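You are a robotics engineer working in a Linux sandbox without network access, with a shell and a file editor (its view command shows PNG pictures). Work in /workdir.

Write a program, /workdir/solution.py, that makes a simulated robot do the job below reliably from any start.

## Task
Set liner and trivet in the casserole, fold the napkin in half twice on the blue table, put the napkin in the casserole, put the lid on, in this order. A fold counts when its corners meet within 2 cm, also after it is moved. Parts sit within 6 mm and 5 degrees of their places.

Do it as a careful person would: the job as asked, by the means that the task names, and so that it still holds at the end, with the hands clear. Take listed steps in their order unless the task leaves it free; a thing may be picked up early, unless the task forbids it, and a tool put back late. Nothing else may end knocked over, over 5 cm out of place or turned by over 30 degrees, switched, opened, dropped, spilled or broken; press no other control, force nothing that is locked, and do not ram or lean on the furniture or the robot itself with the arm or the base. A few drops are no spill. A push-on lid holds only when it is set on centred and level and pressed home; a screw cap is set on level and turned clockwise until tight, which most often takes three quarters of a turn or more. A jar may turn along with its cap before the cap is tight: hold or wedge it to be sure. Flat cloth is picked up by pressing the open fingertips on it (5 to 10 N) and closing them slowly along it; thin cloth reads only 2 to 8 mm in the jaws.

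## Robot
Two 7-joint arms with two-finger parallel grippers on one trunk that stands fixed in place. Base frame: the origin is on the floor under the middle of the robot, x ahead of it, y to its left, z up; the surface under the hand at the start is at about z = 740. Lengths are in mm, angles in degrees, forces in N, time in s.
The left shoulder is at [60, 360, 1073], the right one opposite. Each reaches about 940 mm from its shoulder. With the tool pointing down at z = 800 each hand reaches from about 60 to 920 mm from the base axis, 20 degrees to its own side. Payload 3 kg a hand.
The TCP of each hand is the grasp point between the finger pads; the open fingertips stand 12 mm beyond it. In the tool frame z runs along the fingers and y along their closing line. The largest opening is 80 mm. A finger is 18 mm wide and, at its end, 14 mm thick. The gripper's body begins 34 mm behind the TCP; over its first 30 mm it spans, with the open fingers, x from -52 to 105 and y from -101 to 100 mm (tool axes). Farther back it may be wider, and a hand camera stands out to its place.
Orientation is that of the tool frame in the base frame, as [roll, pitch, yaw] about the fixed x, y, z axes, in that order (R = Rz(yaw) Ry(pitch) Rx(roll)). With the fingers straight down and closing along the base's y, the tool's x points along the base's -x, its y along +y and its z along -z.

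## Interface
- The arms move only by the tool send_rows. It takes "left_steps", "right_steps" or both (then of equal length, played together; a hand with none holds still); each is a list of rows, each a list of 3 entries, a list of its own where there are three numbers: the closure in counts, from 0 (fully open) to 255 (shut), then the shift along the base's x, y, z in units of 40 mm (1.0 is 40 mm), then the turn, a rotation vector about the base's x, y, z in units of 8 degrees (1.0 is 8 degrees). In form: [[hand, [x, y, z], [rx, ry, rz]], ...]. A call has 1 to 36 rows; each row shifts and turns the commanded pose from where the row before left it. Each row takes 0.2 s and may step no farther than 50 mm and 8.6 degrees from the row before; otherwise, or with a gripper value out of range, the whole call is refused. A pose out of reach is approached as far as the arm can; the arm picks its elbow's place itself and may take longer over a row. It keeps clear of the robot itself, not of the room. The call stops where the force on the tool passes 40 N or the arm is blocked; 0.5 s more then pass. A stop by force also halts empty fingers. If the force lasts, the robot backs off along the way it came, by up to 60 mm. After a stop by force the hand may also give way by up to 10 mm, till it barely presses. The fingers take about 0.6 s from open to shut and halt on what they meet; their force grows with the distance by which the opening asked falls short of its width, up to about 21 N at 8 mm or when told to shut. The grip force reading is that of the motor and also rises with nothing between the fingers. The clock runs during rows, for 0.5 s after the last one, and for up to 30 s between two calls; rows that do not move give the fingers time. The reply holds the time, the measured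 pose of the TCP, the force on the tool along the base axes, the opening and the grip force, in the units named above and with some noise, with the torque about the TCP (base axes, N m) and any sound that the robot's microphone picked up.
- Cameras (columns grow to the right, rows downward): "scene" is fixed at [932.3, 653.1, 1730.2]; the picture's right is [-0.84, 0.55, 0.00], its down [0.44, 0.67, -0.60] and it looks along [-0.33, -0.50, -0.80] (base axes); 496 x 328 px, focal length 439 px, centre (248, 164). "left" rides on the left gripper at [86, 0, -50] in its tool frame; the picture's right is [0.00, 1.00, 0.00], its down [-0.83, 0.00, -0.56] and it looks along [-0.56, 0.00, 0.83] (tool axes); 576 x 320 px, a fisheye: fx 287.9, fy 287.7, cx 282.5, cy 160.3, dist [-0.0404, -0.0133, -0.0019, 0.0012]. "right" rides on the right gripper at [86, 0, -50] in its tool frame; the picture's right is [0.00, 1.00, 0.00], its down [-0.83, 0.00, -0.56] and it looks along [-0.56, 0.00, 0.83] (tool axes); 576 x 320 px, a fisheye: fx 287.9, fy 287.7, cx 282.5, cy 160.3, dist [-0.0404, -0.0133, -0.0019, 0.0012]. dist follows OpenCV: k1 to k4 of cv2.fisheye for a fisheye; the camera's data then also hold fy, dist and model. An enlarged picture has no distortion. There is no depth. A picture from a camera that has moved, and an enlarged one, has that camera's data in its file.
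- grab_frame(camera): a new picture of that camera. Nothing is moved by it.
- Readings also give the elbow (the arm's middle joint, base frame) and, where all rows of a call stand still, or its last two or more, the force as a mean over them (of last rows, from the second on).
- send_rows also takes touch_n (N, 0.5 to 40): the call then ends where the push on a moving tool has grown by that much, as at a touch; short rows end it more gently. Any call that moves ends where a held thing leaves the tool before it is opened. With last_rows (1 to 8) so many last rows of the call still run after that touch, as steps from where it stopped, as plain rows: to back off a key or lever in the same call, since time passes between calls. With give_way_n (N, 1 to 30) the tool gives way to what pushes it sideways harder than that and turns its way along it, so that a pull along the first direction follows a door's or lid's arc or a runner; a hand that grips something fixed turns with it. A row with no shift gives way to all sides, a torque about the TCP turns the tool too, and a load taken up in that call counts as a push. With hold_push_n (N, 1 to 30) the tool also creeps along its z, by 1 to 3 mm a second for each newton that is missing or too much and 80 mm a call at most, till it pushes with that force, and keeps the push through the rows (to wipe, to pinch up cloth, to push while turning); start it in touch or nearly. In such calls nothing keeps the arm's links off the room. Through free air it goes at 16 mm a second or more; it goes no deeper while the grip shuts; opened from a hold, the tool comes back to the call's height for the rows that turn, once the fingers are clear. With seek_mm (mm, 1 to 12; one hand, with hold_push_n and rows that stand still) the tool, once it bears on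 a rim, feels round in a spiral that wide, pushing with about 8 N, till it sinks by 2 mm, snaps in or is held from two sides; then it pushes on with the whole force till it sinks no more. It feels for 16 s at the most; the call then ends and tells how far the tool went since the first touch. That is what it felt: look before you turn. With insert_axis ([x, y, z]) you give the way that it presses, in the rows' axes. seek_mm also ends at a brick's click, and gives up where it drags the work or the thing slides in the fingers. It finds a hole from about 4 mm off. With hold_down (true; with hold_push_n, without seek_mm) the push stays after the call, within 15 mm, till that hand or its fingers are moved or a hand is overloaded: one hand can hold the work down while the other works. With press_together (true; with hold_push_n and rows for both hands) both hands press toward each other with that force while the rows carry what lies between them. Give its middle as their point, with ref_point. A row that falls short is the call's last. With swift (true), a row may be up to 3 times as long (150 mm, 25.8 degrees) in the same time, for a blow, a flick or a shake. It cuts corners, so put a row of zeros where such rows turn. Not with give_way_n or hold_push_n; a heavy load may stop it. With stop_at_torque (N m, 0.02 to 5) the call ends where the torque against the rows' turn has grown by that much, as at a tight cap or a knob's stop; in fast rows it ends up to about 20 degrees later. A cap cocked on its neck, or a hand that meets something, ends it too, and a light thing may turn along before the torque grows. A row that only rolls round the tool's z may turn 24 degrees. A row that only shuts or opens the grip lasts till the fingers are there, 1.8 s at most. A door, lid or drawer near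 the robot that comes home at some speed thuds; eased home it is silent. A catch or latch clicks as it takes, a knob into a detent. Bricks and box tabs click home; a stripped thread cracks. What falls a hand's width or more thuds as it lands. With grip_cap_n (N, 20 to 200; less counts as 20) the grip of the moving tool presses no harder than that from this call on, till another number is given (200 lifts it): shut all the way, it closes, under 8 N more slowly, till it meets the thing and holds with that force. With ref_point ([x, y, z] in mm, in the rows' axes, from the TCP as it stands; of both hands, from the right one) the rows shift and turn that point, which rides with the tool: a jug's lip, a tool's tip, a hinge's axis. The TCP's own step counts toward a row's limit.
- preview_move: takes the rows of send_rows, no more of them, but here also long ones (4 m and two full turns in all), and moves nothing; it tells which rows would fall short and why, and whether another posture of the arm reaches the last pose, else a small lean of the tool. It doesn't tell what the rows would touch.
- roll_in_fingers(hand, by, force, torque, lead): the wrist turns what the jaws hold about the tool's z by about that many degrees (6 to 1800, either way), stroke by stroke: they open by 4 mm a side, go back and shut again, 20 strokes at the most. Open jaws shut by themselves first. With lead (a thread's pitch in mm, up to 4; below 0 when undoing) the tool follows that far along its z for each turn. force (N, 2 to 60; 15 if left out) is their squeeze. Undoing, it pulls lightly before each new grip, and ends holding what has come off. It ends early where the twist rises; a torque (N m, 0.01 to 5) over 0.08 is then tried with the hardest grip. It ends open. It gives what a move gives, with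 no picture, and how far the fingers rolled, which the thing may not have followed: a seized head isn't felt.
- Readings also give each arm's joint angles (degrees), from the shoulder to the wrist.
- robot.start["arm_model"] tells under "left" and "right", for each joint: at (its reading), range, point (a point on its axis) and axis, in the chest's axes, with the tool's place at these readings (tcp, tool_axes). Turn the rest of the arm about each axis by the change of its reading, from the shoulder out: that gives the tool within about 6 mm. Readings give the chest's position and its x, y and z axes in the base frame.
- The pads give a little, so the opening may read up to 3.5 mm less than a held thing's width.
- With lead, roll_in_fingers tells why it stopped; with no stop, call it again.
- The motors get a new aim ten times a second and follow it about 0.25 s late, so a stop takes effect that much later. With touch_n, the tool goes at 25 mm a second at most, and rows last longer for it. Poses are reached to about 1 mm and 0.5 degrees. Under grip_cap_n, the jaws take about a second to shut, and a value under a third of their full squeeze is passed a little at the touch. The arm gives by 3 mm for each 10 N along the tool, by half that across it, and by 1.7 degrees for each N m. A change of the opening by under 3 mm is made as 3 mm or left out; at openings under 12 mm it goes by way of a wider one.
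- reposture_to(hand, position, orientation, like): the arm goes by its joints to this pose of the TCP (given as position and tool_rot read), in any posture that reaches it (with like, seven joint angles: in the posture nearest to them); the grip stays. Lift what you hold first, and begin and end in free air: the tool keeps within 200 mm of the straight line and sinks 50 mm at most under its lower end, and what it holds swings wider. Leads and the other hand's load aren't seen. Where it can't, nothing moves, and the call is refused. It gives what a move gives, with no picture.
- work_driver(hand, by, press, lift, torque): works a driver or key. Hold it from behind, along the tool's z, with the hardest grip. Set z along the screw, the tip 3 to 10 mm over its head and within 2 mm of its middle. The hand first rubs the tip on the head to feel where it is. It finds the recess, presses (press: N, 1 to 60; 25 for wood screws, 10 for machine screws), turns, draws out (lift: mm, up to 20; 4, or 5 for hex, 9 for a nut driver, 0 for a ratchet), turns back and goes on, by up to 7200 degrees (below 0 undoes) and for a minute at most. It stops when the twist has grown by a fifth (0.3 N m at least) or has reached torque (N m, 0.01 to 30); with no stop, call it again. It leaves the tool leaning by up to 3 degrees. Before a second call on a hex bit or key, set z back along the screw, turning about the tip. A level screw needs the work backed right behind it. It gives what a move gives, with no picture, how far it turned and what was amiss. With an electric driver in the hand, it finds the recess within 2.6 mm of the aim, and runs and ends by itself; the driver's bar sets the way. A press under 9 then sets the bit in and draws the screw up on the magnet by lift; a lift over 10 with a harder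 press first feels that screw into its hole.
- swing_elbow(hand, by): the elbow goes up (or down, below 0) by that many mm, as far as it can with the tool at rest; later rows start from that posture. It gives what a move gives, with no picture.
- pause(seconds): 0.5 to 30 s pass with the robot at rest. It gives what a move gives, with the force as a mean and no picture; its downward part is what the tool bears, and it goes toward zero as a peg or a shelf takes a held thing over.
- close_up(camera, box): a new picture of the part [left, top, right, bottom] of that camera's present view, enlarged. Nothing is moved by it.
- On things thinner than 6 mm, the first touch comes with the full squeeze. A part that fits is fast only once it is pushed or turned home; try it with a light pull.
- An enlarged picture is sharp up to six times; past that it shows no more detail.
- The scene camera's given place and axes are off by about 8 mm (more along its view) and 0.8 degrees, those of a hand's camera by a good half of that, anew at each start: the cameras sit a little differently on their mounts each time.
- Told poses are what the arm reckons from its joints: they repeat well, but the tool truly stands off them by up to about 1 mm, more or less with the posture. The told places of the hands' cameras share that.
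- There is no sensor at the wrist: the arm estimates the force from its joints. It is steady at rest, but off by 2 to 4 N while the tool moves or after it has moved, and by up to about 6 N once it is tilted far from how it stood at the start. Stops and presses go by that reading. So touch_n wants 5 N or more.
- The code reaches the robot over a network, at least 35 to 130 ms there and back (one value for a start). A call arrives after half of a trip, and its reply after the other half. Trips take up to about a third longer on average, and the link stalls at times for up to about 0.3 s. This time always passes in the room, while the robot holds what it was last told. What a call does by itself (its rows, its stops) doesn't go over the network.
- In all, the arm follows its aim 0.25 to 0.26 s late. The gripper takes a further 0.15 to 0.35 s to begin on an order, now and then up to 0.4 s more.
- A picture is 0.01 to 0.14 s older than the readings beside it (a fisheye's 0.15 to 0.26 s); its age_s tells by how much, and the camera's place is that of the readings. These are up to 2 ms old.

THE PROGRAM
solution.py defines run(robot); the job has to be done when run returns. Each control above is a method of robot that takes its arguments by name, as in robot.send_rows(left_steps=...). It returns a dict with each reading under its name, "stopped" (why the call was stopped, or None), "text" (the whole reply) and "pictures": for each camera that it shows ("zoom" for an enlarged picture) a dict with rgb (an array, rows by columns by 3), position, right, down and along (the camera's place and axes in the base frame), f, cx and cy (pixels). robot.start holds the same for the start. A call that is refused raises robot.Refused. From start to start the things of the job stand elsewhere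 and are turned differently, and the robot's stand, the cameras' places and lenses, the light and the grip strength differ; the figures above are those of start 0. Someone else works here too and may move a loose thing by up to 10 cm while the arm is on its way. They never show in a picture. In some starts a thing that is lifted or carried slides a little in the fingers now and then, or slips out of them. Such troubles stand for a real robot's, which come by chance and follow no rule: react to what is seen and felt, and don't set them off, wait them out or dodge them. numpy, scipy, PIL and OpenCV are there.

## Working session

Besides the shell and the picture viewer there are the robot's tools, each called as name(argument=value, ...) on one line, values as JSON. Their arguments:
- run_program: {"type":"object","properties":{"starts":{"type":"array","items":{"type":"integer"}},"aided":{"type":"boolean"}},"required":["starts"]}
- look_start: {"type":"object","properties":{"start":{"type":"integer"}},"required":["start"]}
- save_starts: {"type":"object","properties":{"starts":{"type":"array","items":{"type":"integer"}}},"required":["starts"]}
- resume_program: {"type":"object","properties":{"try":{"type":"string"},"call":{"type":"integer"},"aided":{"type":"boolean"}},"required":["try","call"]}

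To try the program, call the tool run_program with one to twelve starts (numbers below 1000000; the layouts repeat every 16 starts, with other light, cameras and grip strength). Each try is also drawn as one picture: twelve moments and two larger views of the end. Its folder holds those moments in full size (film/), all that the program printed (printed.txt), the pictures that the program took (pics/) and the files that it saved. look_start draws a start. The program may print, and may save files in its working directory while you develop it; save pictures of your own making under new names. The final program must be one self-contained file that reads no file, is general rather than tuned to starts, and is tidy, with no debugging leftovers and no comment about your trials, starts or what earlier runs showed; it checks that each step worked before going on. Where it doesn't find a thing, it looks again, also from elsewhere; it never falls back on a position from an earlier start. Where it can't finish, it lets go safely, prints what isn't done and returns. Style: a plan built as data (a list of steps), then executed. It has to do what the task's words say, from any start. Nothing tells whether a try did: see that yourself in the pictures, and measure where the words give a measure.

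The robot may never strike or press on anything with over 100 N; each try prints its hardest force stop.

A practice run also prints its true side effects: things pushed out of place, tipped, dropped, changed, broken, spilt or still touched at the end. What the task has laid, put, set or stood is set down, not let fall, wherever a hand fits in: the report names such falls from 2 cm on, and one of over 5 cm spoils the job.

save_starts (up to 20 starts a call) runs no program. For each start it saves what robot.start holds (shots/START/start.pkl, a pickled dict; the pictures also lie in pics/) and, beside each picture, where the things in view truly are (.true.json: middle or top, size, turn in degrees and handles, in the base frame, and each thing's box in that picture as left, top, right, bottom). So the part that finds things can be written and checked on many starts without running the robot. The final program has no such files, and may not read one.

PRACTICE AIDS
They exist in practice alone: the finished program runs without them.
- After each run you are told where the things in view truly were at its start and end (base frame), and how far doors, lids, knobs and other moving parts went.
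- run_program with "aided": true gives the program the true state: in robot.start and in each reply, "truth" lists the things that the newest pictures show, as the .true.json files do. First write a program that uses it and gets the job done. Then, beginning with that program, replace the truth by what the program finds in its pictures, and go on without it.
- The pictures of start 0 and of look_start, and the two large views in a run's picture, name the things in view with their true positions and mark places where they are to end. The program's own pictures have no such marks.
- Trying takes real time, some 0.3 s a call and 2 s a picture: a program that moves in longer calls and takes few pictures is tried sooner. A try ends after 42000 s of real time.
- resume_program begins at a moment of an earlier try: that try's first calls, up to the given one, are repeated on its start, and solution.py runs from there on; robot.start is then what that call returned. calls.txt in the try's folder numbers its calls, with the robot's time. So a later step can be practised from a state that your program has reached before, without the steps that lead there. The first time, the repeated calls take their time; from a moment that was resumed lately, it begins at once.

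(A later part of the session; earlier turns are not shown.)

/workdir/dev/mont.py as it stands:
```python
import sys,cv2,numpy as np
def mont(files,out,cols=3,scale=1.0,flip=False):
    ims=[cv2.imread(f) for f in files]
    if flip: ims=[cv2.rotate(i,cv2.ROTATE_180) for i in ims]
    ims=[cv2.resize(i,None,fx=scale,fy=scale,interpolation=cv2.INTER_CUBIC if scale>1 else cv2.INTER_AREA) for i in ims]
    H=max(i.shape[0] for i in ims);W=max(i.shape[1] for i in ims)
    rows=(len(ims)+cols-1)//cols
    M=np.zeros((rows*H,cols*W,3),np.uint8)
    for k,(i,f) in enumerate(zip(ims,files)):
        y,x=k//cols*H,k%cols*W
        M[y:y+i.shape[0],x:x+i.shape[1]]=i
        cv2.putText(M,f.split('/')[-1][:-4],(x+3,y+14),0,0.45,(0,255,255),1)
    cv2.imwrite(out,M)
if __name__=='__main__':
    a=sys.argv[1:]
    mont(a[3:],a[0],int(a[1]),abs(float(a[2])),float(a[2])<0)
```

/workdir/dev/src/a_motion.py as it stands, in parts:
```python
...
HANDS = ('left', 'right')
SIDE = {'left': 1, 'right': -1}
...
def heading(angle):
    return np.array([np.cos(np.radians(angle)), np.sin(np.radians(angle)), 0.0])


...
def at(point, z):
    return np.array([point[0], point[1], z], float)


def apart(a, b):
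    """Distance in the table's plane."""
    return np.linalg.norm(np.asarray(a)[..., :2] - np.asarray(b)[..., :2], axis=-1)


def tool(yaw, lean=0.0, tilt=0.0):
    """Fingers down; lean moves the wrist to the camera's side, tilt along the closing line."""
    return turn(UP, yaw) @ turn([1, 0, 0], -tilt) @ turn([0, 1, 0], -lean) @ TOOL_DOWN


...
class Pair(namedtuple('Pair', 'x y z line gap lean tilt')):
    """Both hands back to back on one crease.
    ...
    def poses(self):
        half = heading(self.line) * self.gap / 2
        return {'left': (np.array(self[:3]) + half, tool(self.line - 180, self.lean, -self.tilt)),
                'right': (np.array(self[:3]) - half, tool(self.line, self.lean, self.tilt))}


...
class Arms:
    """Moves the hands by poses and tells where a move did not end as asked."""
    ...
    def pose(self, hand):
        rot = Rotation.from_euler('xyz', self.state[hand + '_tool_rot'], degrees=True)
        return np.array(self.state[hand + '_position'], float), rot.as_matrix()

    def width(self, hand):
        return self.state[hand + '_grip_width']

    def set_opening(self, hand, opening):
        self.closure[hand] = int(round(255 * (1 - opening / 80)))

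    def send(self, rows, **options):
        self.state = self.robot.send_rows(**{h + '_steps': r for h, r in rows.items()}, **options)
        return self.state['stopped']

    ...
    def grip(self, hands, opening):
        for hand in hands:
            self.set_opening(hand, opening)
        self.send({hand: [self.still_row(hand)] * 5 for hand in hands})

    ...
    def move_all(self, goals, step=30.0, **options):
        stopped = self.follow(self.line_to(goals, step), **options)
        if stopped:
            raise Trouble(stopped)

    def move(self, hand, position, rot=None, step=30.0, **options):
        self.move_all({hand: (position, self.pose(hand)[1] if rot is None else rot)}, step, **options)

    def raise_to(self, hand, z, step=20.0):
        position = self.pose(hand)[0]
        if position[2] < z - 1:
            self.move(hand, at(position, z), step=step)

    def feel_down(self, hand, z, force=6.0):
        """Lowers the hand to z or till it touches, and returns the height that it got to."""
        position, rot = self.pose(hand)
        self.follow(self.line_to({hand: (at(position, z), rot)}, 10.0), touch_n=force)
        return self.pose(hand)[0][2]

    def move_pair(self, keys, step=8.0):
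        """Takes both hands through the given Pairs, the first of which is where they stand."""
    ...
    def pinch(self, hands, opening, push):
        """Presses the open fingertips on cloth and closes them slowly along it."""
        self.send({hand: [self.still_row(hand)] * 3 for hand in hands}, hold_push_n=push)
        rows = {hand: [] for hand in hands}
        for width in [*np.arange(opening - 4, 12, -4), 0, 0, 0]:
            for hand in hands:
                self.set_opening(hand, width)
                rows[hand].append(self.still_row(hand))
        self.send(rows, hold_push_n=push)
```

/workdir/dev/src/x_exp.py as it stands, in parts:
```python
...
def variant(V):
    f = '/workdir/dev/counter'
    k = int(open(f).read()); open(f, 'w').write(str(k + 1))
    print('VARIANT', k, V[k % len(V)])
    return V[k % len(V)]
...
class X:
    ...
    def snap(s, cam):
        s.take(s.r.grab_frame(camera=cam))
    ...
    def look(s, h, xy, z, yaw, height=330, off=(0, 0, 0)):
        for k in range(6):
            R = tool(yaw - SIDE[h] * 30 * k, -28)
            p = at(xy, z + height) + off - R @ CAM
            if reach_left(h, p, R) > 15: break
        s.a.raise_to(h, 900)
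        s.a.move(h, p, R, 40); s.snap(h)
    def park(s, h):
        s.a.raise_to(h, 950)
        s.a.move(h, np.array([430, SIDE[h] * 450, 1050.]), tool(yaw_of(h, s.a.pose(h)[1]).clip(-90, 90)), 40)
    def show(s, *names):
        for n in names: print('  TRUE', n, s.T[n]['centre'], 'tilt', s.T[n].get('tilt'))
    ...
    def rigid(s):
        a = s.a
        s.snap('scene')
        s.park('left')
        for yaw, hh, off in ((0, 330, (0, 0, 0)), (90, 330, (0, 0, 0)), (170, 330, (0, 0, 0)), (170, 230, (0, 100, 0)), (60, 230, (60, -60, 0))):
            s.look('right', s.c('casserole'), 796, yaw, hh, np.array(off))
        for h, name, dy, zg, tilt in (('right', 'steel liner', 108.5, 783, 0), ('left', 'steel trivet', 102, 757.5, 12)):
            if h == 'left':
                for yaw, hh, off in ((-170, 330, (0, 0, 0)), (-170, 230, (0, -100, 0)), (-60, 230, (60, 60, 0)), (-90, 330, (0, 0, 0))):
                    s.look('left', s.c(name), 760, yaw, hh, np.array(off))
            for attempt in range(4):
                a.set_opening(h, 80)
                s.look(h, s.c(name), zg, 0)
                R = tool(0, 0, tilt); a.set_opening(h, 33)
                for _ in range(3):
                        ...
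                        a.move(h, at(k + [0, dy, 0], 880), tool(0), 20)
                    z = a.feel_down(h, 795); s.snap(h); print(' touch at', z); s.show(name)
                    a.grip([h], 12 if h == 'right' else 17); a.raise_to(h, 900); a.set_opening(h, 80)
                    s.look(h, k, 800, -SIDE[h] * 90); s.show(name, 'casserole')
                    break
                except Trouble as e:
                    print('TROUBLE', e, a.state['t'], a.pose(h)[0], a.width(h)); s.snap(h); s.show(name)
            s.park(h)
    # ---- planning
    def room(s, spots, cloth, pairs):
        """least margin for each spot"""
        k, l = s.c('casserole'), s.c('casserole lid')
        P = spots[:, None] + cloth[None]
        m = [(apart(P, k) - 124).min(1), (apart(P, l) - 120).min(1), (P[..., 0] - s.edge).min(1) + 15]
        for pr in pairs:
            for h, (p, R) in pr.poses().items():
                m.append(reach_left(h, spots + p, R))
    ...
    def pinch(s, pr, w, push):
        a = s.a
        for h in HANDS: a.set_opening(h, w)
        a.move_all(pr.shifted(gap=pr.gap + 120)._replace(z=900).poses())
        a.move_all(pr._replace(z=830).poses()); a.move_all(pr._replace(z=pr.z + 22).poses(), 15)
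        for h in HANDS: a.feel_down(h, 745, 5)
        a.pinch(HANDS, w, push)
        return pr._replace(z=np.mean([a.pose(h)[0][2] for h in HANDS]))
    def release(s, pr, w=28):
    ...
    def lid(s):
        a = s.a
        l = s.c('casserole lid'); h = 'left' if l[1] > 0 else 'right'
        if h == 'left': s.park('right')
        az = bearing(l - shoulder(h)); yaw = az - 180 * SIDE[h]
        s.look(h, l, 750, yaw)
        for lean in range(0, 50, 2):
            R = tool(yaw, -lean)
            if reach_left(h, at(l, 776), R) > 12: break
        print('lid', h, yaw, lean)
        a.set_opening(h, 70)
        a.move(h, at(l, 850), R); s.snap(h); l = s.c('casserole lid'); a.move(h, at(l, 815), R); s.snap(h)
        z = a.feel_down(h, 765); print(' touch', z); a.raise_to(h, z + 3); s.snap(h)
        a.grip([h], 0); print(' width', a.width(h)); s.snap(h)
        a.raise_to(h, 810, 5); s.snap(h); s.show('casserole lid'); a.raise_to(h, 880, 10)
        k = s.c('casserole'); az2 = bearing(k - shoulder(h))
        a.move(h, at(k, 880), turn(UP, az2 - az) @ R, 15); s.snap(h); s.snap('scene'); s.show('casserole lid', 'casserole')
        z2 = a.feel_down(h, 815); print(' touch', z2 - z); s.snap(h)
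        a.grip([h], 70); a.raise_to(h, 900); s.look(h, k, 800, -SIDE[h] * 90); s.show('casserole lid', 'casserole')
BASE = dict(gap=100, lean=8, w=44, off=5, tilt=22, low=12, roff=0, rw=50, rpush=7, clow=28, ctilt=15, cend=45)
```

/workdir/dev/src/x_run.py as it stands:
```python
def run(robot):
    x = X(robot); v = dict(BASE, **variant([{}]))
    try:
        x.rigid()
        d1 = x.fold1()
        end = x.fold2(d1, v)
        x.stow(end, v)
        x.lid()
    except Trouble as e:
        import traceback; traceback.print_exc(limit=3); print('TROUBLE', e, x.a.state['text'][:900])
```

run_program(starts=[3,7], aided=true)

```text
start 3: the program ran to its end; ended at 94 s after 60 calls; force stops 0; side effects: none; picture: runs/016_start3/film.png
truly, at the start (base frame, mm): casserole middle [482.0, -195.0, 768.0], turned -89.0 degrees; steel liner middle [469.0, -516.0, 767.0], turned 132.0 degrees; steel trivet middle [603.0, 375.0, 750.0], turned 15.0 degrees; napkin middle [520.0, 88.0, 741.0], its own corners [[384.0, 208.0, 741.0], [405.0, -50.0, 743.0], [656.0, -33.0, 743.0], [642.0, 225.0, 742.0]], 100% lying open; blue table top [700.0, -50.0, 740.0], turned -90.0 degrees; casserole top [482.0, -195.0, 756.0], turned -89.0 degrees; casserole lid middle [850.0, -39.0, 763.0], turned 21.0 degrees
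truly, at the end (base frame, mm): casserole middle [479.0, -196.0, 768.0], turned -89.0 degrees; steel liner middle [479.0, -196.0, 775.0], turned 122.0 degrees; steel trivet middle [479.0, -193.0, 762.0], turned 14.0 degrees; napkin middle [520.0, 88.0, 741.0], its own corners [[384.0, 208.0, 741.0], [405.0, -50.0, 743.0], [656.0, -33.0, 743.0], [642.0, 225.0, 742.0]], 100% lying open; blue table top [700.0, -50.0, 740.0], turned -90.0 degrees; casserole top [479.0, -196.0, 756.0], turned -89.0 degrees; casserole lid middle [850.0, -39.0, 763.0], turned 21.0 degrees
VARIANT 1 {}
steel liner gripped at 783.4 2.6 22.3
  TRUE steel liner [464.0, -517.0, 862.0] tilt 1
  TRUE steel liner [478.0, -195.0, 862.0] tilt 1
  TRUE casserole [482.0, -195.0, 768.0] tilt 0
 touch at 823.2
  TRUE steel liner [477.0, -196.0, 808.0] tilt 7
  TRUE steel liner [479.0, -197.0, 775.0] tilt 0
  TRUE casserole [479.0, -196.0, 768.0] tilt 0
steel trivet gripped at 758.3 3.7 22.0
  TRUE steel trivet [601.0, 375.0, 872.0] tilt 0
  TRUE steel trivet [477.0, -194.0, 850.0] tilt 12
  TRUE casserole [479.0, -196.0, 768.0] tilt 0
 touch at 814.2
  TRUE steel trivet [478.0, -194.0, 784.0] tilt 12
TROUBLE the left hand fell short of its pose 93.0 [ 442.1 -195.1 1015.2] 79.9
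  TRUE steel trivet [479.0, -193.0, 762.0] tilt 0
Traceback (most recent call last):
  File "solution.py", line 403, in run
    x.rigid()
    ~~~~~~~^^
  File "solution.py", line 250, in rigid
    s.look(h, s.c(name), zg, 0)
    ~~~~~~^^^^^^^^^^^^^^^^^^^^^
  File "solution.py", line 226, in look
    s.a.move(h, p, R, 40); s.snap(h)
    ~~~~~~~~^^^^^^^^^^^^^
<run_path>.Trouble: the left hand fell short of its pose
TROUBLE the left hand fell short of its pose t: 93.9
left_position: [442.2, -195.1, 1015.1]
left_tool_rot: [-180.0, -22.4, 60.9]
left_contact_force: [0.9, -0.5, -0.8]
left_ft_torque: [0.11, 0.07, -0.04]
left_grip_width: 79.9
left_gripper_force: 0.0
left_joint angles: [53.8, 33.1, 9.4, 79.1, -23.9, 81.9, -50.5]
left_elbow: [191.0, 157.8, 1293.0]
left hand out of reach, approached as far as the arm can: row 1 (row 1: the arm would meet the other arm; short by 23.0 mm and 3.0 degrees)
right_position: [430.2, -450.7, 1050.1]
right_tool_rot: [179.7, -0.1, -90.3]
right_contact_force: [-0.2, -0.7, 0.7]
right_ft_torque: [0.07, 0.13, 0.12]
right_grip_width: 79.9
right_gripper_force: 0.1
right_joint angles: [4.6, -29.3, -17.5, 149.8, -10.0, 59.0, -95.3]
right_elbow: [-23.9, -392.0, 1387.1]
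left joints allow a turn about the tool's z of: [160.0, -180.0]
chest position: [0.0, -0.1, 1072.9]
chest axes: [[1.0, 0.0, 0.0], [0.0, 1.0, 0.0], [0.0, 0

start 7: the program ran to its end; ended at 147 s after 78 calls; force stops 0; side effects: roti cloth is still touched; picture: runs/016_start7/film.png
truly, at the start (base frame, mm): casserole middle [624.0, -67.0, 768.0], turned -89.0 degrees; steel liner middle [652.0, -337.0, 767.0], turned -5.0 degrees; steel trivet middle [688.0, 542.0, 750.0], turned 50.0 degrees; napkin middle [620.0, 238.0, 741.0], its own corners [[484.0, 358.0, 741.0], [505.0, 100.0, 743.0], [756.0, 117.0, 743.0], [742.0, 375.0, 742.0]], 100% lying open; blue table top [800.0, 100.0, 740.0], turned -90.0 degrees; casserole top [624.0, -67.0, 756.0], turned -89.0 degrees; casserole lid middle [902.0, 143.0, 763.0], turned 88.0 degrees
truly, at the end (base frame, mm): casserole middle [621.0, -67.0, 768.0], turned -89.0 degrees; steel liner middle [621.0, -65.0, 775.0], turned -6.0 degrees; steel trivet middle [621.0, -62.0, 762.0], turned 53.0 degrees; napkin middle [659.0, 145.0, 809.0], its own corners [[744.0, 241.0, 748.0], [570.0, 61.0, 744.0], [575.0, 51.0, 757.0], [748.0, 232.0, 746.0]], 10% lying open; blue table top [800.0, 100.0, 740.0], turned -90.0 degrees; casserole top [621.0, -67.0, 756.0], turned -89.0 degrees; casserole lid middle [902.0, 143.0, 763.0], turned 88.0 degrees
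VARIANT 0 {}
steel liner gripped at 782.6 2.0 29.8
  TRUE steel liner [647.0, -336.0, 864.0] tilt 1
  TRUE steel liner [619.0, -68.0, 864.0] tilt 0
  TRUE casserole [624.0, -67.0, 768.0] tilt 0
 touch at 828.4
  TRUE steel liner [619.0, -68.0, 814.0] tilt 4
  TRUE steel liner [621.0, -67.0, 775.0] tilt 0
  TRUE casserole [621.0, -67.0, 768.0] tilt 0
steel trivet gripped at 757.8 2.3 29.8
  TRUE steel trivet [691.0, 540.0, 872.0] tilt 0
  TRUE steel trivet [622.0, -63.0, 851.0] tilt 12
  TRUE casserole [621.0, -67.0, 768.0] tilt 0
 touch at 813.3
  TRUE steel trivet [622.0, -63.0, 784.0] tilt 12
  TRUE steel trivet [621.0, -62.0, 762.0] tilt 0
  TRUE casserole [621.0, -67.0, 768.0] tilt 0
drag 25 13.491726525343893
 dragged [[0, 24, 0], [-2, 23, 0], [-2, 23, 0], [0, 23, 0]]
 spot 1 [585. 225.   0.] 5.943774552372702
 spot -1 [600. 235.   0.] -9.47326150694039
 pinched 752.8 1.8 2.0
Traceback (most recent call last):
  File "solution.py", line 404, in run
    d1 = x.fold1()
  File "solution.py", line 340, in fold1
    a.move_pair([p0, p0.shifted(0, 120), start], 10)
    ~~~~~~~~~~~^^^^^^^^^^^^^^^^^^^^^^^^^^^^^^^^^^^^^
  File "solution.py", line 188, in move_pair
    raise Trouble(stopped)
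<run_path>.Trouble: the right hand fell short of its pose
TROUBLE the right hand fell short of its pose t: 146.9
left_position: [720.1, 206.7, 875.8]
left_tool_rot: [-180.0, -0.1, 45.5]
left_contact_force: [-0.4, -1.6, 1.1]
left_ft_torque: [0.02, 0.09, 0.03]
left_grip_width: 1.6
left_gripper_force: 30.0
left_joint angles: [-20.1, 43.8, 39.7, 95.5, -33.6, 53.2, -102.1]
left_elbow: [326.0, 402.0, 1257.0]
right_position: [603.4, 86.6, 873.2]
right_tool_rot: [179.8, 0.0, -134.8]
right_contact_force: [0.4, 1.2, 1.1]
right_ft_torque: [-0.16, -0.05, 0.12]
right_grip_width: 2.0
right_gripper_force: 30.8
right_joint angles: [40.2, 40.2, -1.0, 89.4, 1.1, 50.5, -6.5]
right_elbow: [264.9, -189.1, 1261.0]
left joints allow a turn about the tool's z of: [120.0, 0.0]
right joints allow a turn about the tool's z of: [10.0, -210.0]
chest position: [-0.0, -0.0, 1073.1]
chest axes: [[1.0, 0.0, 0.0], [0.0, 1.0, 0.0], [0.0, 0.0, 1.0]]
```

```bash
cd /workdir; d=runs/016_start7/pics; ls $d/*.png | xargs -n1 basename | tr '\n' ' '; python3 dev/mont.py dev/m.png 4 0.85 $(ls $d/*_right.png | tail -n +2 | head -12) $(ls $d/*_left.png | tail -n +2 | head -12)
```

```text
000_left.png 000_right.png 000_scene.png 001_scene.png 005_right.png 007_right.png 009_right.png 012_right.png 014_right.png 017_right.png 019_right.png 024_right.png 027_right.png 030_right.png 031_scene.png 033_right.png 039_right.png 043_left.png 045_left.png 048_left.png 050_left.png 052_left.png 055_left.png 060_left.png 062_left.png 065_left.png 066_scene.png 068_left.png 074_left.png 078_left.png 088_left.png 
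```

View /workdir/dev/m.png

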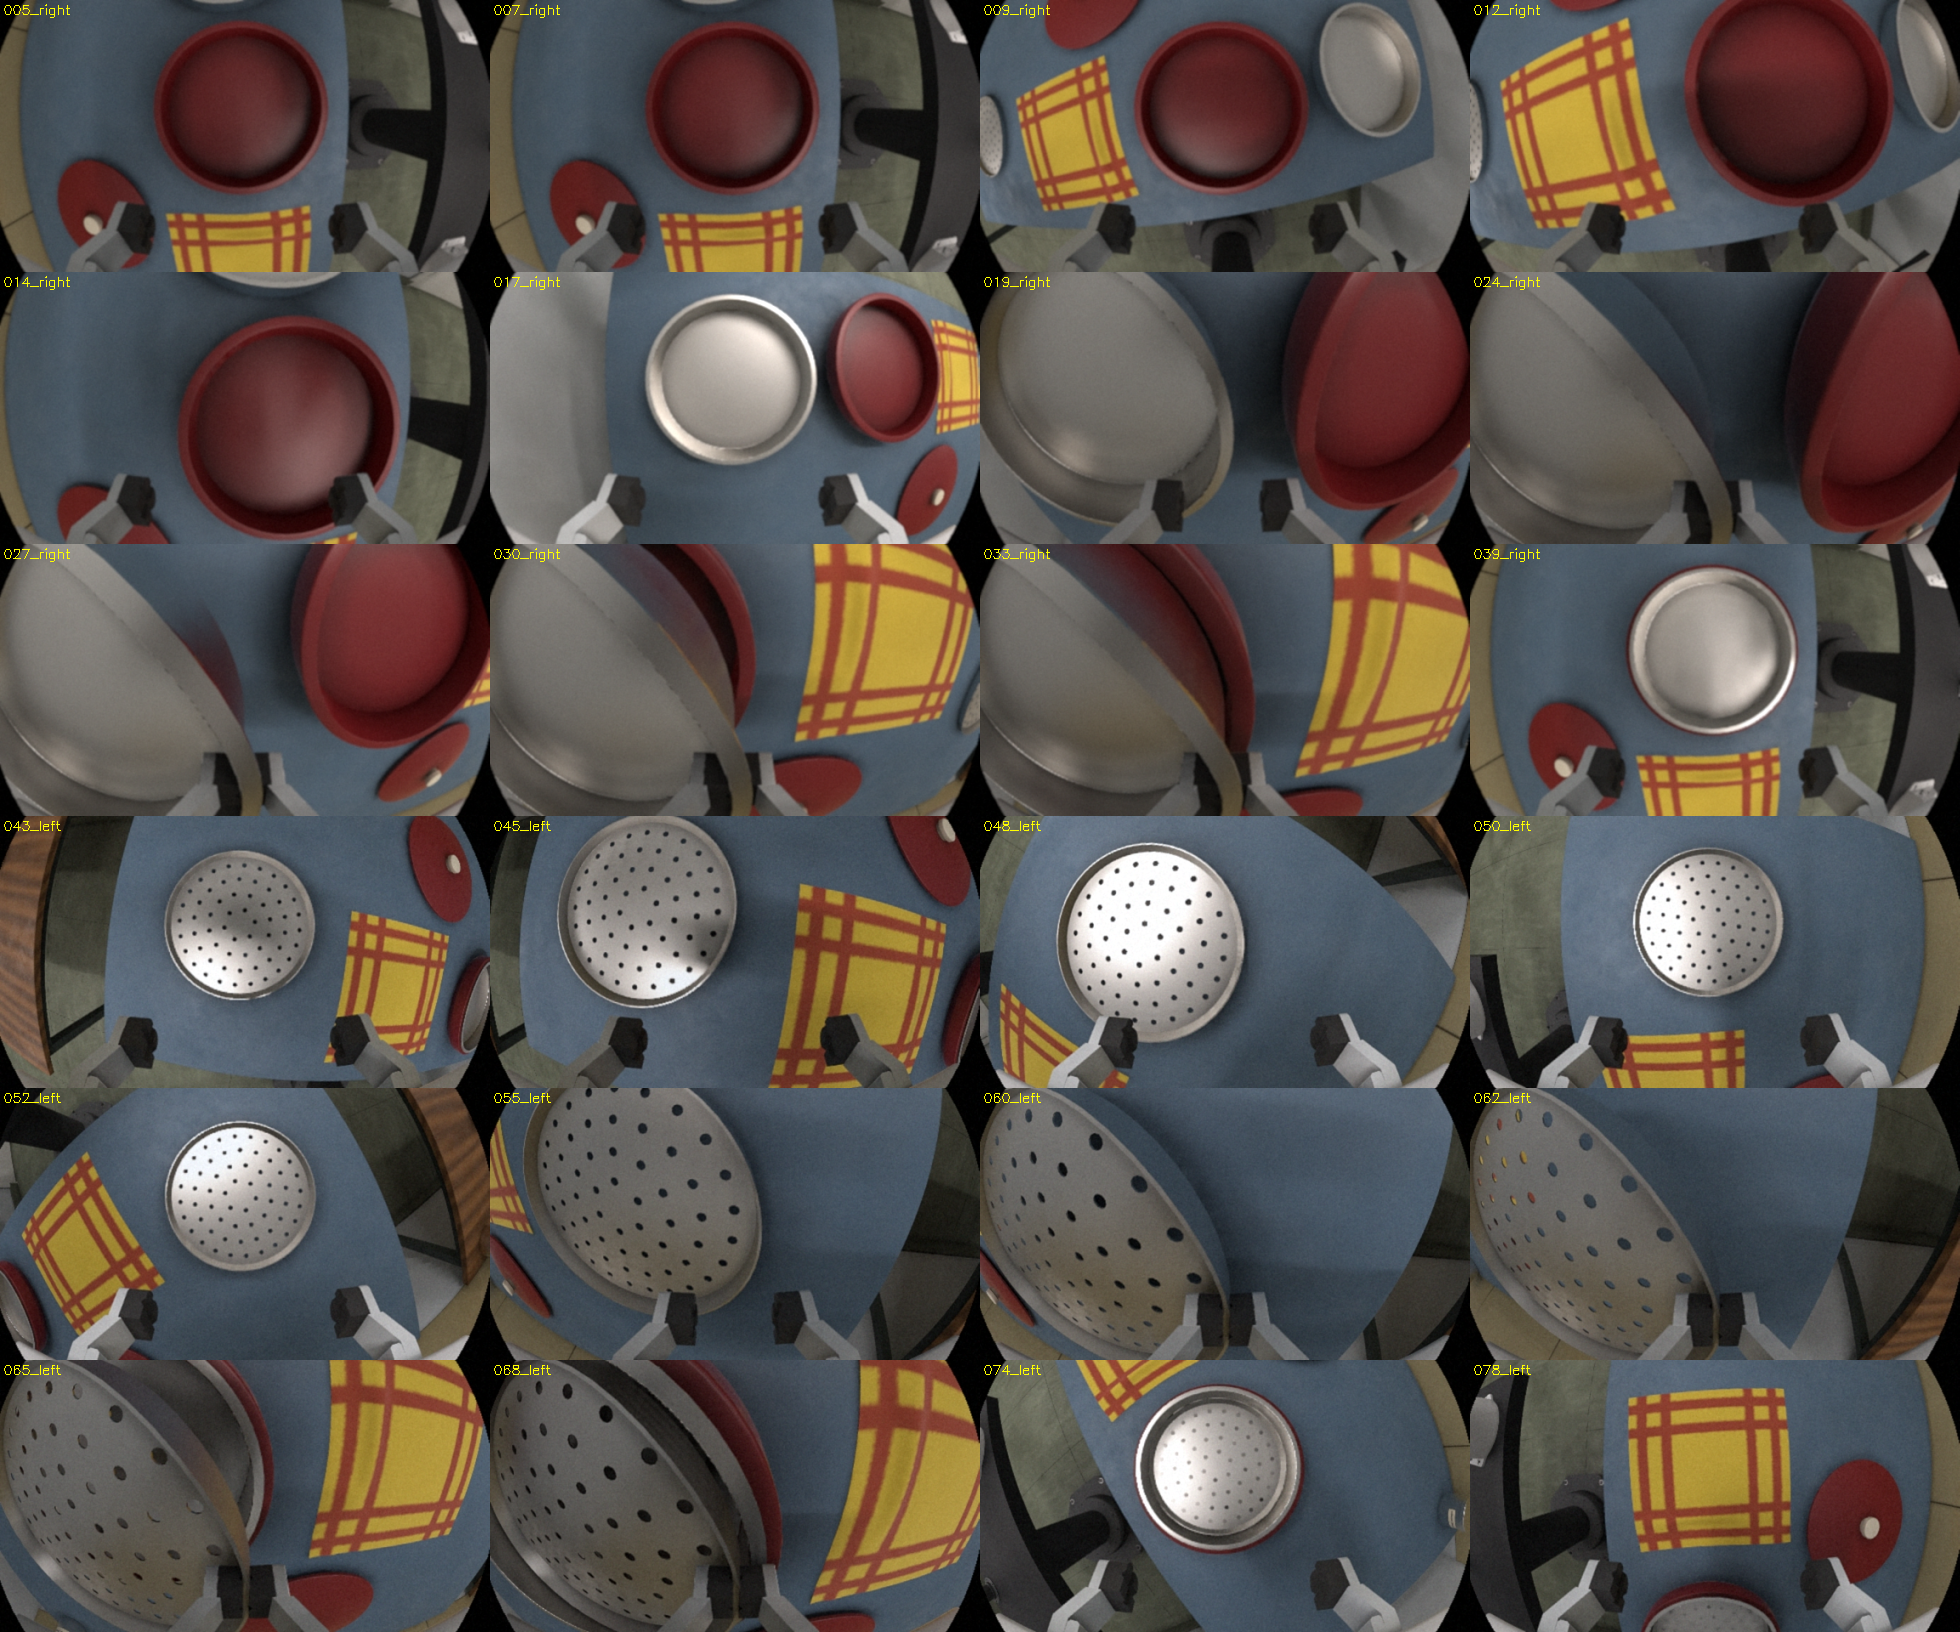

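```bash
cd /workdir/dev/src; python3 - <<'EOF'
s=open('a_motion.py').read()
s=s.replace("""        self.send(rows, hold_push_n=push)
""","""        self.send(rows, hold_push_n=push)
        level = np.mean([self.pose(hand)[0][2] for hand in hands])
        self.send({hand: [[255, [0, 0, 0.1], [0, 0, 0]]] * 2 for hand in hands})
        return level
""")
open('a_motion.py','w').write(s)
s=open('x_exp.py').read()
s=s.replace("s.a.move(h, p, R, 40); s.snap(h)","s.a.move(h, p, R, 40); s.r.pause(seconds=0.5); s.snap(h)")
s=s.replace("np.array([430, SIDE[h] * 450, 1050.])","np.array([330, SIDE[h] * 500, 1080.])")
a=s.index("        for h, name, dy, zg, tilt in"); b=s.index("    # ---- planning")
s=s[:a]+'''        for h, name, rr, zg, tilt, bear in (('right', 'steel liner', 108.5, 783, 0, 180), ('left', 'steel trivet', 102, 757.5, 12, 90)):
            o = 'left' if h == 'right' else 'right'; out = heading(bear) * rr
            if h == 'left':
                for yaw, hh, off in ((-170, 330, (0, 0, 0)), (-170, 230, (0, -100, 0)), (-60, 230, (60, 60, 0)), (-90, 330, (0, 0, 0))):
                    s.look('left', s.c(name), 760, yaw, hh, np.array(off))
            for attempt in range(4):
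                a.set_opening(h, 80)
                s.look(h, s.c(name), zg, bear - 90)
                R = tool(bear - 90, 0, tilt); a.set_opening(h, 33)
                for _ in range(3):
                    c = s.c(name); a.move(h, at(c + out, zg + 55), R); s.r.pause(seconds=0.5); s.snap(h)
                    if apart(c, s.c(name)) < 2: break
                    print('MOVED', name, c, s.c(name), a.state['t'])
                z = a.feel_down(h, zg); a.grip([h], 0)
                print(name, 'gripped at', z, a.width(h), a.state[h + '_gripper_force'])
                try:
                    a.raise_to(h, zg + 30, 5); a.raise_to(h, 880, 12)
                    k = s.c('casserole')
                    a.move(h, at(k + out, 880), tool(bear - 90), 20); s.watch(o, k)
                    if apart(k, s.c('casserole')) > 2:
                        print('MOVED casserole', k, s.c('casserole'), a.state['t']); k = s.c('casserole')
                        a.move(h, at(k + out, 880), None, 20); s.watch(o, k)
                    err = at(s.c(name) - k, 0); print(' in hand', err, s.T[name]['tilt'])
                    a.move(h, at(k + out - err, 880 - 20)); s.watch(o, k)
                    z = a.feel_down(h, 795); s.snap(o); print(' touch at', z); s.show(name)
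                    a.grip([h], 12 if h == 'right' else 17); a.raise_to(h, 900); a.set_opening(h, 80)
                    s.park(h if h == 'left' else o)
                    s.look('right', k, 800, 90); s.show(name, 'casserole')
                    break
                except Trouble as e:
                    print('TROUBLE', e, a.state['t'], a.pose(h)[0], a.width(h), a.state['text'][-700:-200]); s.snap(h); s.show(name); s.park(o)
            s.park('right')
    def watch(s, o, k):
        s.a.set_opening(o, 80)
        s.a.move(o, at(k + [0, SIDE[o] * 220, 0], 1080), tool(-90 * SIDE[o]), 40); s.r.pause(seconds=0.5); s.snap(o)
'''+s[b:]
s=s.replace("""        a.pinch(HANDS, w, push)
        return pr._replace(z=np.mean([a.pose(h)[0][2] for h in HANDS]))""","""        return pr._replace(z=a.pinch(HANDS, w, push))""")
s=s.replace("s.snap(h); s.snap('scene'); s.show('casserole lid', 'casserole')","s.watch('left' if h == 'right' else 'right', k); s.show('casserole lid', 'casserole')")
s=s.replace("a.grip([h], 70); a.raise_to(h, 900); s.look(h, k, 800, -SIDE[h] * 90)","a.grip([h], 70); a.raise_to(h, 900); s.park('left'); s.look('right', k, 800, 90)")
s=s.replace("        if h == 'left': s.park('right')\n","        if h == 'left': s.park('right')\n")
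open('x_exp.py','w').write(s)
EOF
cat a_motion.py x_exp.py x_run.py > /workdir/solution.py; echo 0 > ../counter; python3 -c "import runpy; runpy.run_path('/workdir/solution.py')"
```

```text
(no output)
```

run_program(starts=[3,7], aided=true)

```text
start 3: the program ran to its end; ended at 207 s after 115 calls; force stops 1, the hardest at 40 N; side effects: none; picture: runs/017_start3/film.png
truly, at the start (base frame, mm): casserole middle [482.0, -195.0, 768.0], turned -89.0 degrees; steel liner middle [469.0, -516.0, 767.0], turned 132.0 degrees; steel trivet middle [603.0, 375.0, 750.0], turned 15.0 degrees; napkin middle [520.0, 88.0, 741.0], its own corners [[384.0, 208.0, 741.0], [405.0, -50.0, 743.0], [656.0, -33.0, 743.0], [642.0, 225.0, 742.0]], 100% lying open; blue table top [700.0, -50.0, 740.0], turned -90.0 degrees; casserole top [482.0, -195.0, 756.0], turned -89.0 degrees; casserole lid middle [850.0, -39.0, 763.0], turned 21.0 degrees
truly, at the end (base frame, mm): casserole middle [481.0, -195.0, 768.0], turned -89.0 degrees; steel liner middle [482.0, -195.0, 775.0], turned 128.0 degrees; steel trivet middle [482.0, -193.0, 762.0], turned 15.0 degrees; napkin middle [517.0, 130.0, 741.0], its own corners [[652.0, 178.0, 741.0], [463.0, 1.0, 741.0], [459.0, -2.0, 744.0], [655.0, 167.0, 743.0]], 52% lying open; blue table top [700.0, -50.0, 740.0], turned -90.0 degrees; casserole top [481.0, -195.0, 756.0], turned -89.0 degrees; casserole lid middle [850.0, -39.0, 763.0], turned 21.0 degrees
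VARIANT 0 {}
steel liner gripped at 783.0 2.2 22.5
 in hand [ 0. -5.  0.] 1
 touch at 808.2
  TRUE steel liner [482.0, -197.0, 791.0] tilt 1
  TRUE steel liner [482.0, -195.0, 775.0] tilt 0
  TRUE casserole [481.0, -195.0, 768.0] tilt 0
steel trivet gripped at 758.2 3.7 21.5
 in hand [-1.  4.  0.] 12
 touch at 814.2
  TRUE steel trivet [482.0, -195.0, 784.0] tilt 12
  TRUE steel trivet [482.0, -193.0, 762.0] tilt 0
  TRUE casserole [481.0, -195.0, 768.0] tilt 0
drag 50 50.72044230749114
 dragged [[-3, 47, 0], [-4, 47, 0], [-4, 47, 0], [-3, 47, 0]]
 spot 1 [520. 135.   0.] 36.22572260278014
 spot -1 [545. 165.   0.] 38.17305217166893
 pinched 753.15 1.9 1.9
ERR1 [-4. -3.  3.] [  3. -11.   2.]
 spot2 [515. 135.   0.] 48.57197639336715
Traceback (most recent call last):
  File "solution.py", line 413, in run
    end = x.fold2(d1, v)
  File "solution.py", line 365, in fold2
    pr = s.pinch(Pair(c[0], c[1], 755, line, v['gap'], v['lean'], 0).shifted(-v['off']), v['w'], 10)
  File "solution.py", line 306, in pinch
    a.move_all(pr._replace(z=830).poses()); a.move_all(pr._replace(z=pr.z + 22).poses(), 15)
    ~~~~~~~~~~^^^^^^^^^^^^^^^^^^^^^^^^^^^^
<run_path>.Trouble: the left hand fell short of its pose
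TROUBLE the left hand fell short of its pose t: 207.2
left_position: [469.1, 190.9, 856.3]
left_tool_rot: [180.0, 7.8, 131.9]
left_contact_force: [1.9, -0.3, -0.3]
left_ft_torque: [0.18, 0.06, 0.13]
left_grip_width: 44.0
left_gripper_force: 0.0
left_joint angles: [-8.5, 6.7, 29.7, 152.9, 1.2, 14.3, -28.5]
left_elbow: [173.0, 335.9, 1377.9]
left hand out of reach, approached as far as the arm can: row 3 (row 3: the arm would meet the other arm; short by 11.0 mm and 0.0 degrees)
right_position: [561.5, 88.2, 847.8]
right_tool_rot: [179.9, 7.9, -48.0]
right_contact_force: [-1.8, -1.6, 1.7]
right_ft_torque: [-0.06, -0.16, -0.05]
right_grip_width: 44.0
right_gripper_force: 0.1
right_joint angles: [46.2, 38.1, -6.6, 97.6, 16.9, 46.0, -102.9]
right_elbow: [245.9, -179.1, 1271.2]
left joints allow a turn about the tool's z of: [230.0, -150.0]
right joints allow a turn about the tool's z of: [160.0, -140.0]
chest position: [0.0, -0.1, 1072.

start 7: the program ran to its end; ended at 224 s after 124 calls; force stops 0; side effects: roti cloth is still touched; picture: runs/017_start7/film.png
truly, at the start (base frame, mm): casserole middle [624.0, -67.0, 768.0], turned -89.0 degrees; steel liner middle [652.0, -337.0, 767.0], turned -5.0 degrees; steel trivet middle [688.0, 542.0, 750.0], turned 50.0 degrees; napkin middle [620.0, 238.0, 741.0], its own corners [[484.0, 358.0, 741.0], [505.0, 100.0, 743.0], [756.0, 117.0, 743.0], [742.0, 375.0, 742.0]], 100% lying open; blue table top [800.0, 100.0, 740.0], turned -90.0 degrees; casserole top [624.0, -67.0, 756.0], turned -89.0 degrees; casserole lid middle [902.0, 143.0, 763.0], turned 88.0 degrees
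truly, at the end (base frame, mm): casserole middle [624.0, -67.0, 768.0], turned -90.0 degrees; steel liner middle [625.0, -66.0, 775.0], turned -8.0 degrees; steel trivet middle [626.0, -65.0, 762.0], turned 53.0 degrees; napkin middle [656.0, 240.0, 812.0], its own corners [[646.0, 219.0, 741.0], [628.0, 232.0, 741.0], [652.0, 168.0, 751.0], [674.0, 174.0, 762.0]], 10% lying open; blue table top [800.0, 100.0, 740.0], turned -90.0 degrees; casserole lid middle [902.0, 143.0, 763.0], turned 88.0 degrees
VARIANT 1 {}
steel liner gripped at 782.1 2.0 29.9
 in hand [ 0. -4.  0.] 0
 touch at 808.4
  TRUE steel liner [625.0, -67.0, 793.0] tilt 0
  TRUE steel liner [625.0, -67.0, 775.0] tilt 0
  TRUE casserole [624.0, -67.0, 768.0] tilt 0
steel trivet gripped at 757.6 2.3 30.3
 in hand [2. 2. 0.] 12
 touch at 813.3
  TRUE steel trivet [626.0, -67.0, 781.0] tilt 11
  TRUE steel trivet [626.0, -65.0, 762.0] tilt 0
  TRUE casserole [624.0, -67.0, 768.0] tilt 0
drag 25 13.491726525343893
 dragged [[-1, 23, 0], [-2, 22, 0], [-2, 22, 0], [0, 22, 0]]
 spot 1 [585. 225.   0.] 7.114433675217981
 spot -1 [600. 235.   0.] -9.47326150694039
 pinched 753.0 1.8 1.8
ERR1 [ 6. -3.  2.] [ 3. -1.  2.]
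 spot2 [570. 240.   0.] 31.608047062662877
 gathered [18. 17. 16. 18.] 8.5 9.7 754.55
Traceback (most recent call last):
  File "solution.py", line 413, in run
    end = x.fold2(d1, v)
  File "solution.py", line 369, in fold2
    a.move_pair([p0, p0.shifted(0, 120), start._replace(tilt=0)], 10); s.rel('hang', end.ahead)
    ~~~~~~~~~~~^^^^^^^^^^^^^^^^^^^^^^^^^^^^^^^^^^^^^^^^^^^^^^^^^^^^^^
  File "solution.py", line 188, in move_pair
    raise Trouble(stopped)
<run_path>.Trouble: the left hand fell short of its pose
TROUBLE the left hand fell short of its pose t: 223.4
left_position: [648.4, 283.8, 879.2]
left_tool_rot: [-179.7, 8.1, 105.1]
left_contact_force: [-1.4, -2.0, 0.3]
left_ft_torque: [-0.04, -0.32, 0.1]
left_grip_width: 8.3
left_gripper_force: 28.9
left_joint angles: [-42.1, 33.3, 49.0, 119.0, -27.2, 38.8, -52.0]
left_elbow: [263.9, 460.1, 1306.9]
right_position: [668.4, 187.0, 879.6]
right_tool_rot: [179.9, 8.0, -72.4]
right_contact_force: [0.4, 1.7, 1.8]
right_ft_torque: [-0.09, 0.09, -0.06]
right_grip_width: 9.7
right_gripper_force: 27.6
right_joint angles: [42.0, 73.5, -5.5, 29.2, 13.2, 74.7, -70.2]
right_elbow: [308.1, -148.1, 1083.9]
right hand out of reach, approached as far as the arm can: row 22 (row 22: the arm is stretched; short by 5.0 mm and 3.0 degrees)
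left joints allow a turn about the tool's z of: [180.0, 0.0]
right joints allow a turn about the tool's z of: [20.0, -140.0]
chest position: [-0.0, -0.0, 1073.1]
chest a
```

```bash
cd /workdir; d=runs/017_start7/pics; e=runs/017_start3/pics; python3 dev/mont.py dev/m.png 3 -1 $(ls $d/*.png | tail -3) $(ls $e/*.png | tail -3); python3 dev/mont.py dev/m2.png 2 1.2 runs/017_start7/film/11* runs/017_start3/film/11*; awk 'NR>78' runs/017_start3/calls.txt | tr '\n' ';'
```

```text
79 117.4 s send_rows;80 121.9 s send_rows;81 123.9 s send_rows;82 125.0 s pause;83 125.1 s grab_frame;84 128.4 s send_rows;85 132.8 s send_rows;86 133.8 s pause;87 133.9 s grab_frame;88 136.9 s send_rows;89 138.1 s send_rows;90 140.0 s send_rows;91 143.0 s send_rows;92 144.7 s send_rows;93 146.5 s send_rows;94 149.3 s send_rows;95 150.3 s pause;96 150.4 s grab_frame;97 155.8 s send_rows;98 158.7 s send_rows;99 160.8 s send_rows;100 162.7 s send_rows;101 164.7 s send_rows;102 165.8 s send_rows;103 175.2 s send_rows;104 176.8 s send_rows;105 183.7 s send_rows;106 188.3 s send_rows;107 190.3 s send_rows;108 192.1 s send_rows;109 193.7 s send_rows;110 196.5 s send_rows;111 199.9 s send_rows;112 200.9 s pause;113 201.0 s grab_frame;114 204.5 s send_rows;115 207.2 s send_rows;
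```

View /workdir/dev/m.png

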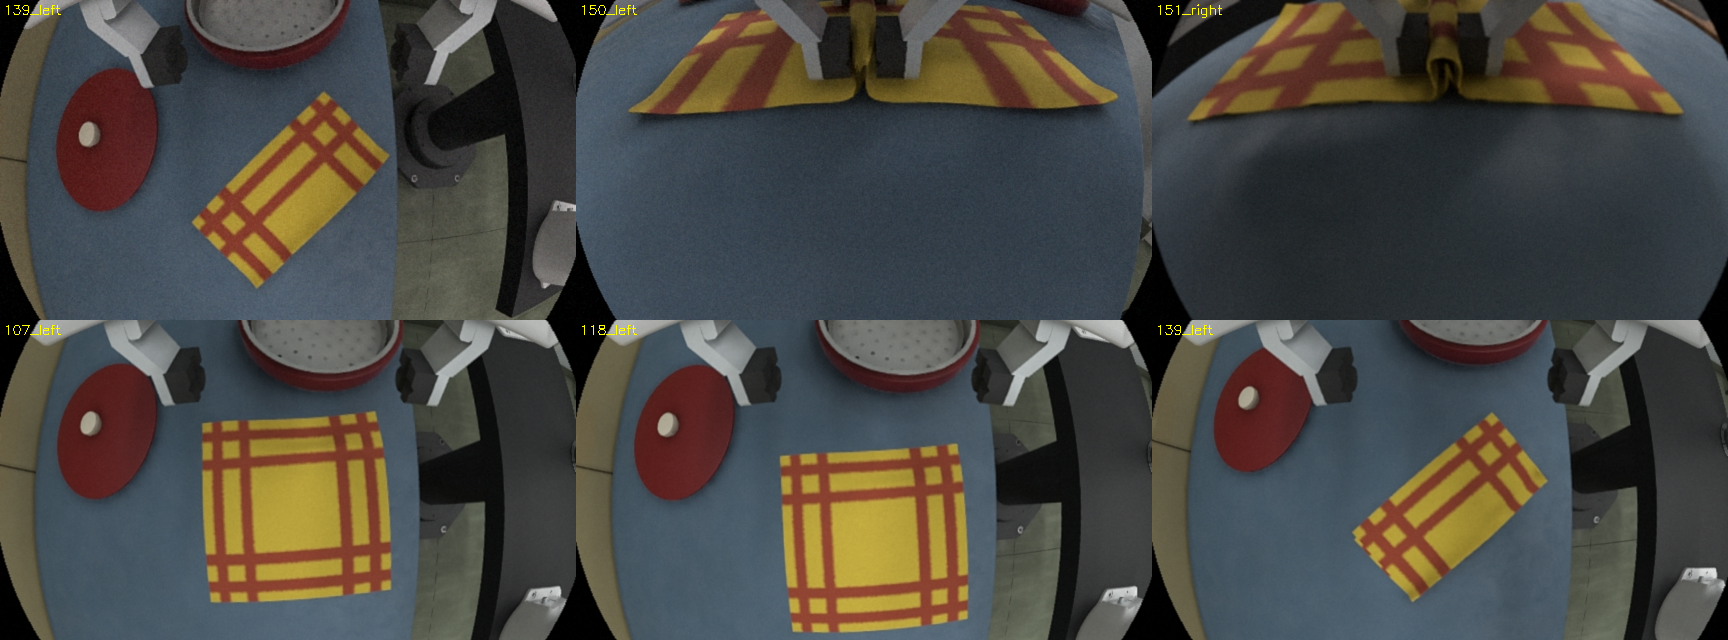

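View /workdir/dev/m2.png

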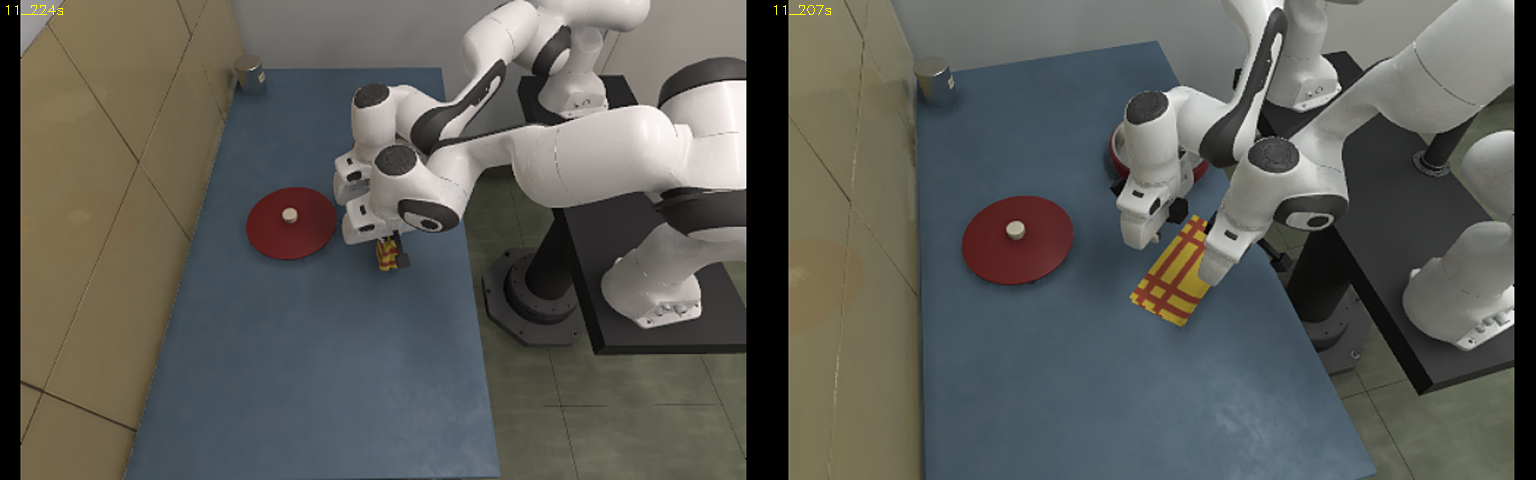

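```bash
cd /workdir/dev/src; cat > x_run.py <<'EOF'
def run(robot):
    a = Arms(robot)
    cs = variant([[(520, 130), (500, -220)], [(580, 225), (600, -70)]])
    for c in cs:
        for lean in (8, 15):
            out = []
            for th in ((30, 45, 60, 90, 105, 120, 135) if lean == 8 else (135, 120, 30, 20)):
                if c[1] < 0 and (th < 60 or th > 105 or lean > 8): continue
                p = Pair(c[0], c[1], 800 if c[1] > 0 else 850, th, 220, lean, 0)
                try: a.move_all(p.poses(), 40)
                except Trouble as e: out.append((th, 'X')); continue
                try: a.move_pair([p, p._replace(gap=140)], 1e9)
                except Trouble as e: pass
                for g in range(130, 70, -10):
                    try: a.move_all(p._replace(gap=g).poses())
                    except Trouble as e: break
                    if 'out of reach' in a.state['text']: break
                out.append((th, int(apart(a.pose('left')[0], a.pose('right')[0])), 'S' if 'stretched' in a.state['text'] else ''))
                try: a.move_all(p.poses(), 40)
                except Trouble as e: pass
            print(c, lean, out)
    print(robot.preview_move(**{h + '_steps': [[0, [0, -SIDE[h] * 2.5, 0], [0, 0, 0]]] for h in HANDS})['text'][:400])
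EOF
cat a_motion.py x_exp.py x_run.py > /workdir/solution.py; echo 0 > ../counter
```

```text
(no output)
```

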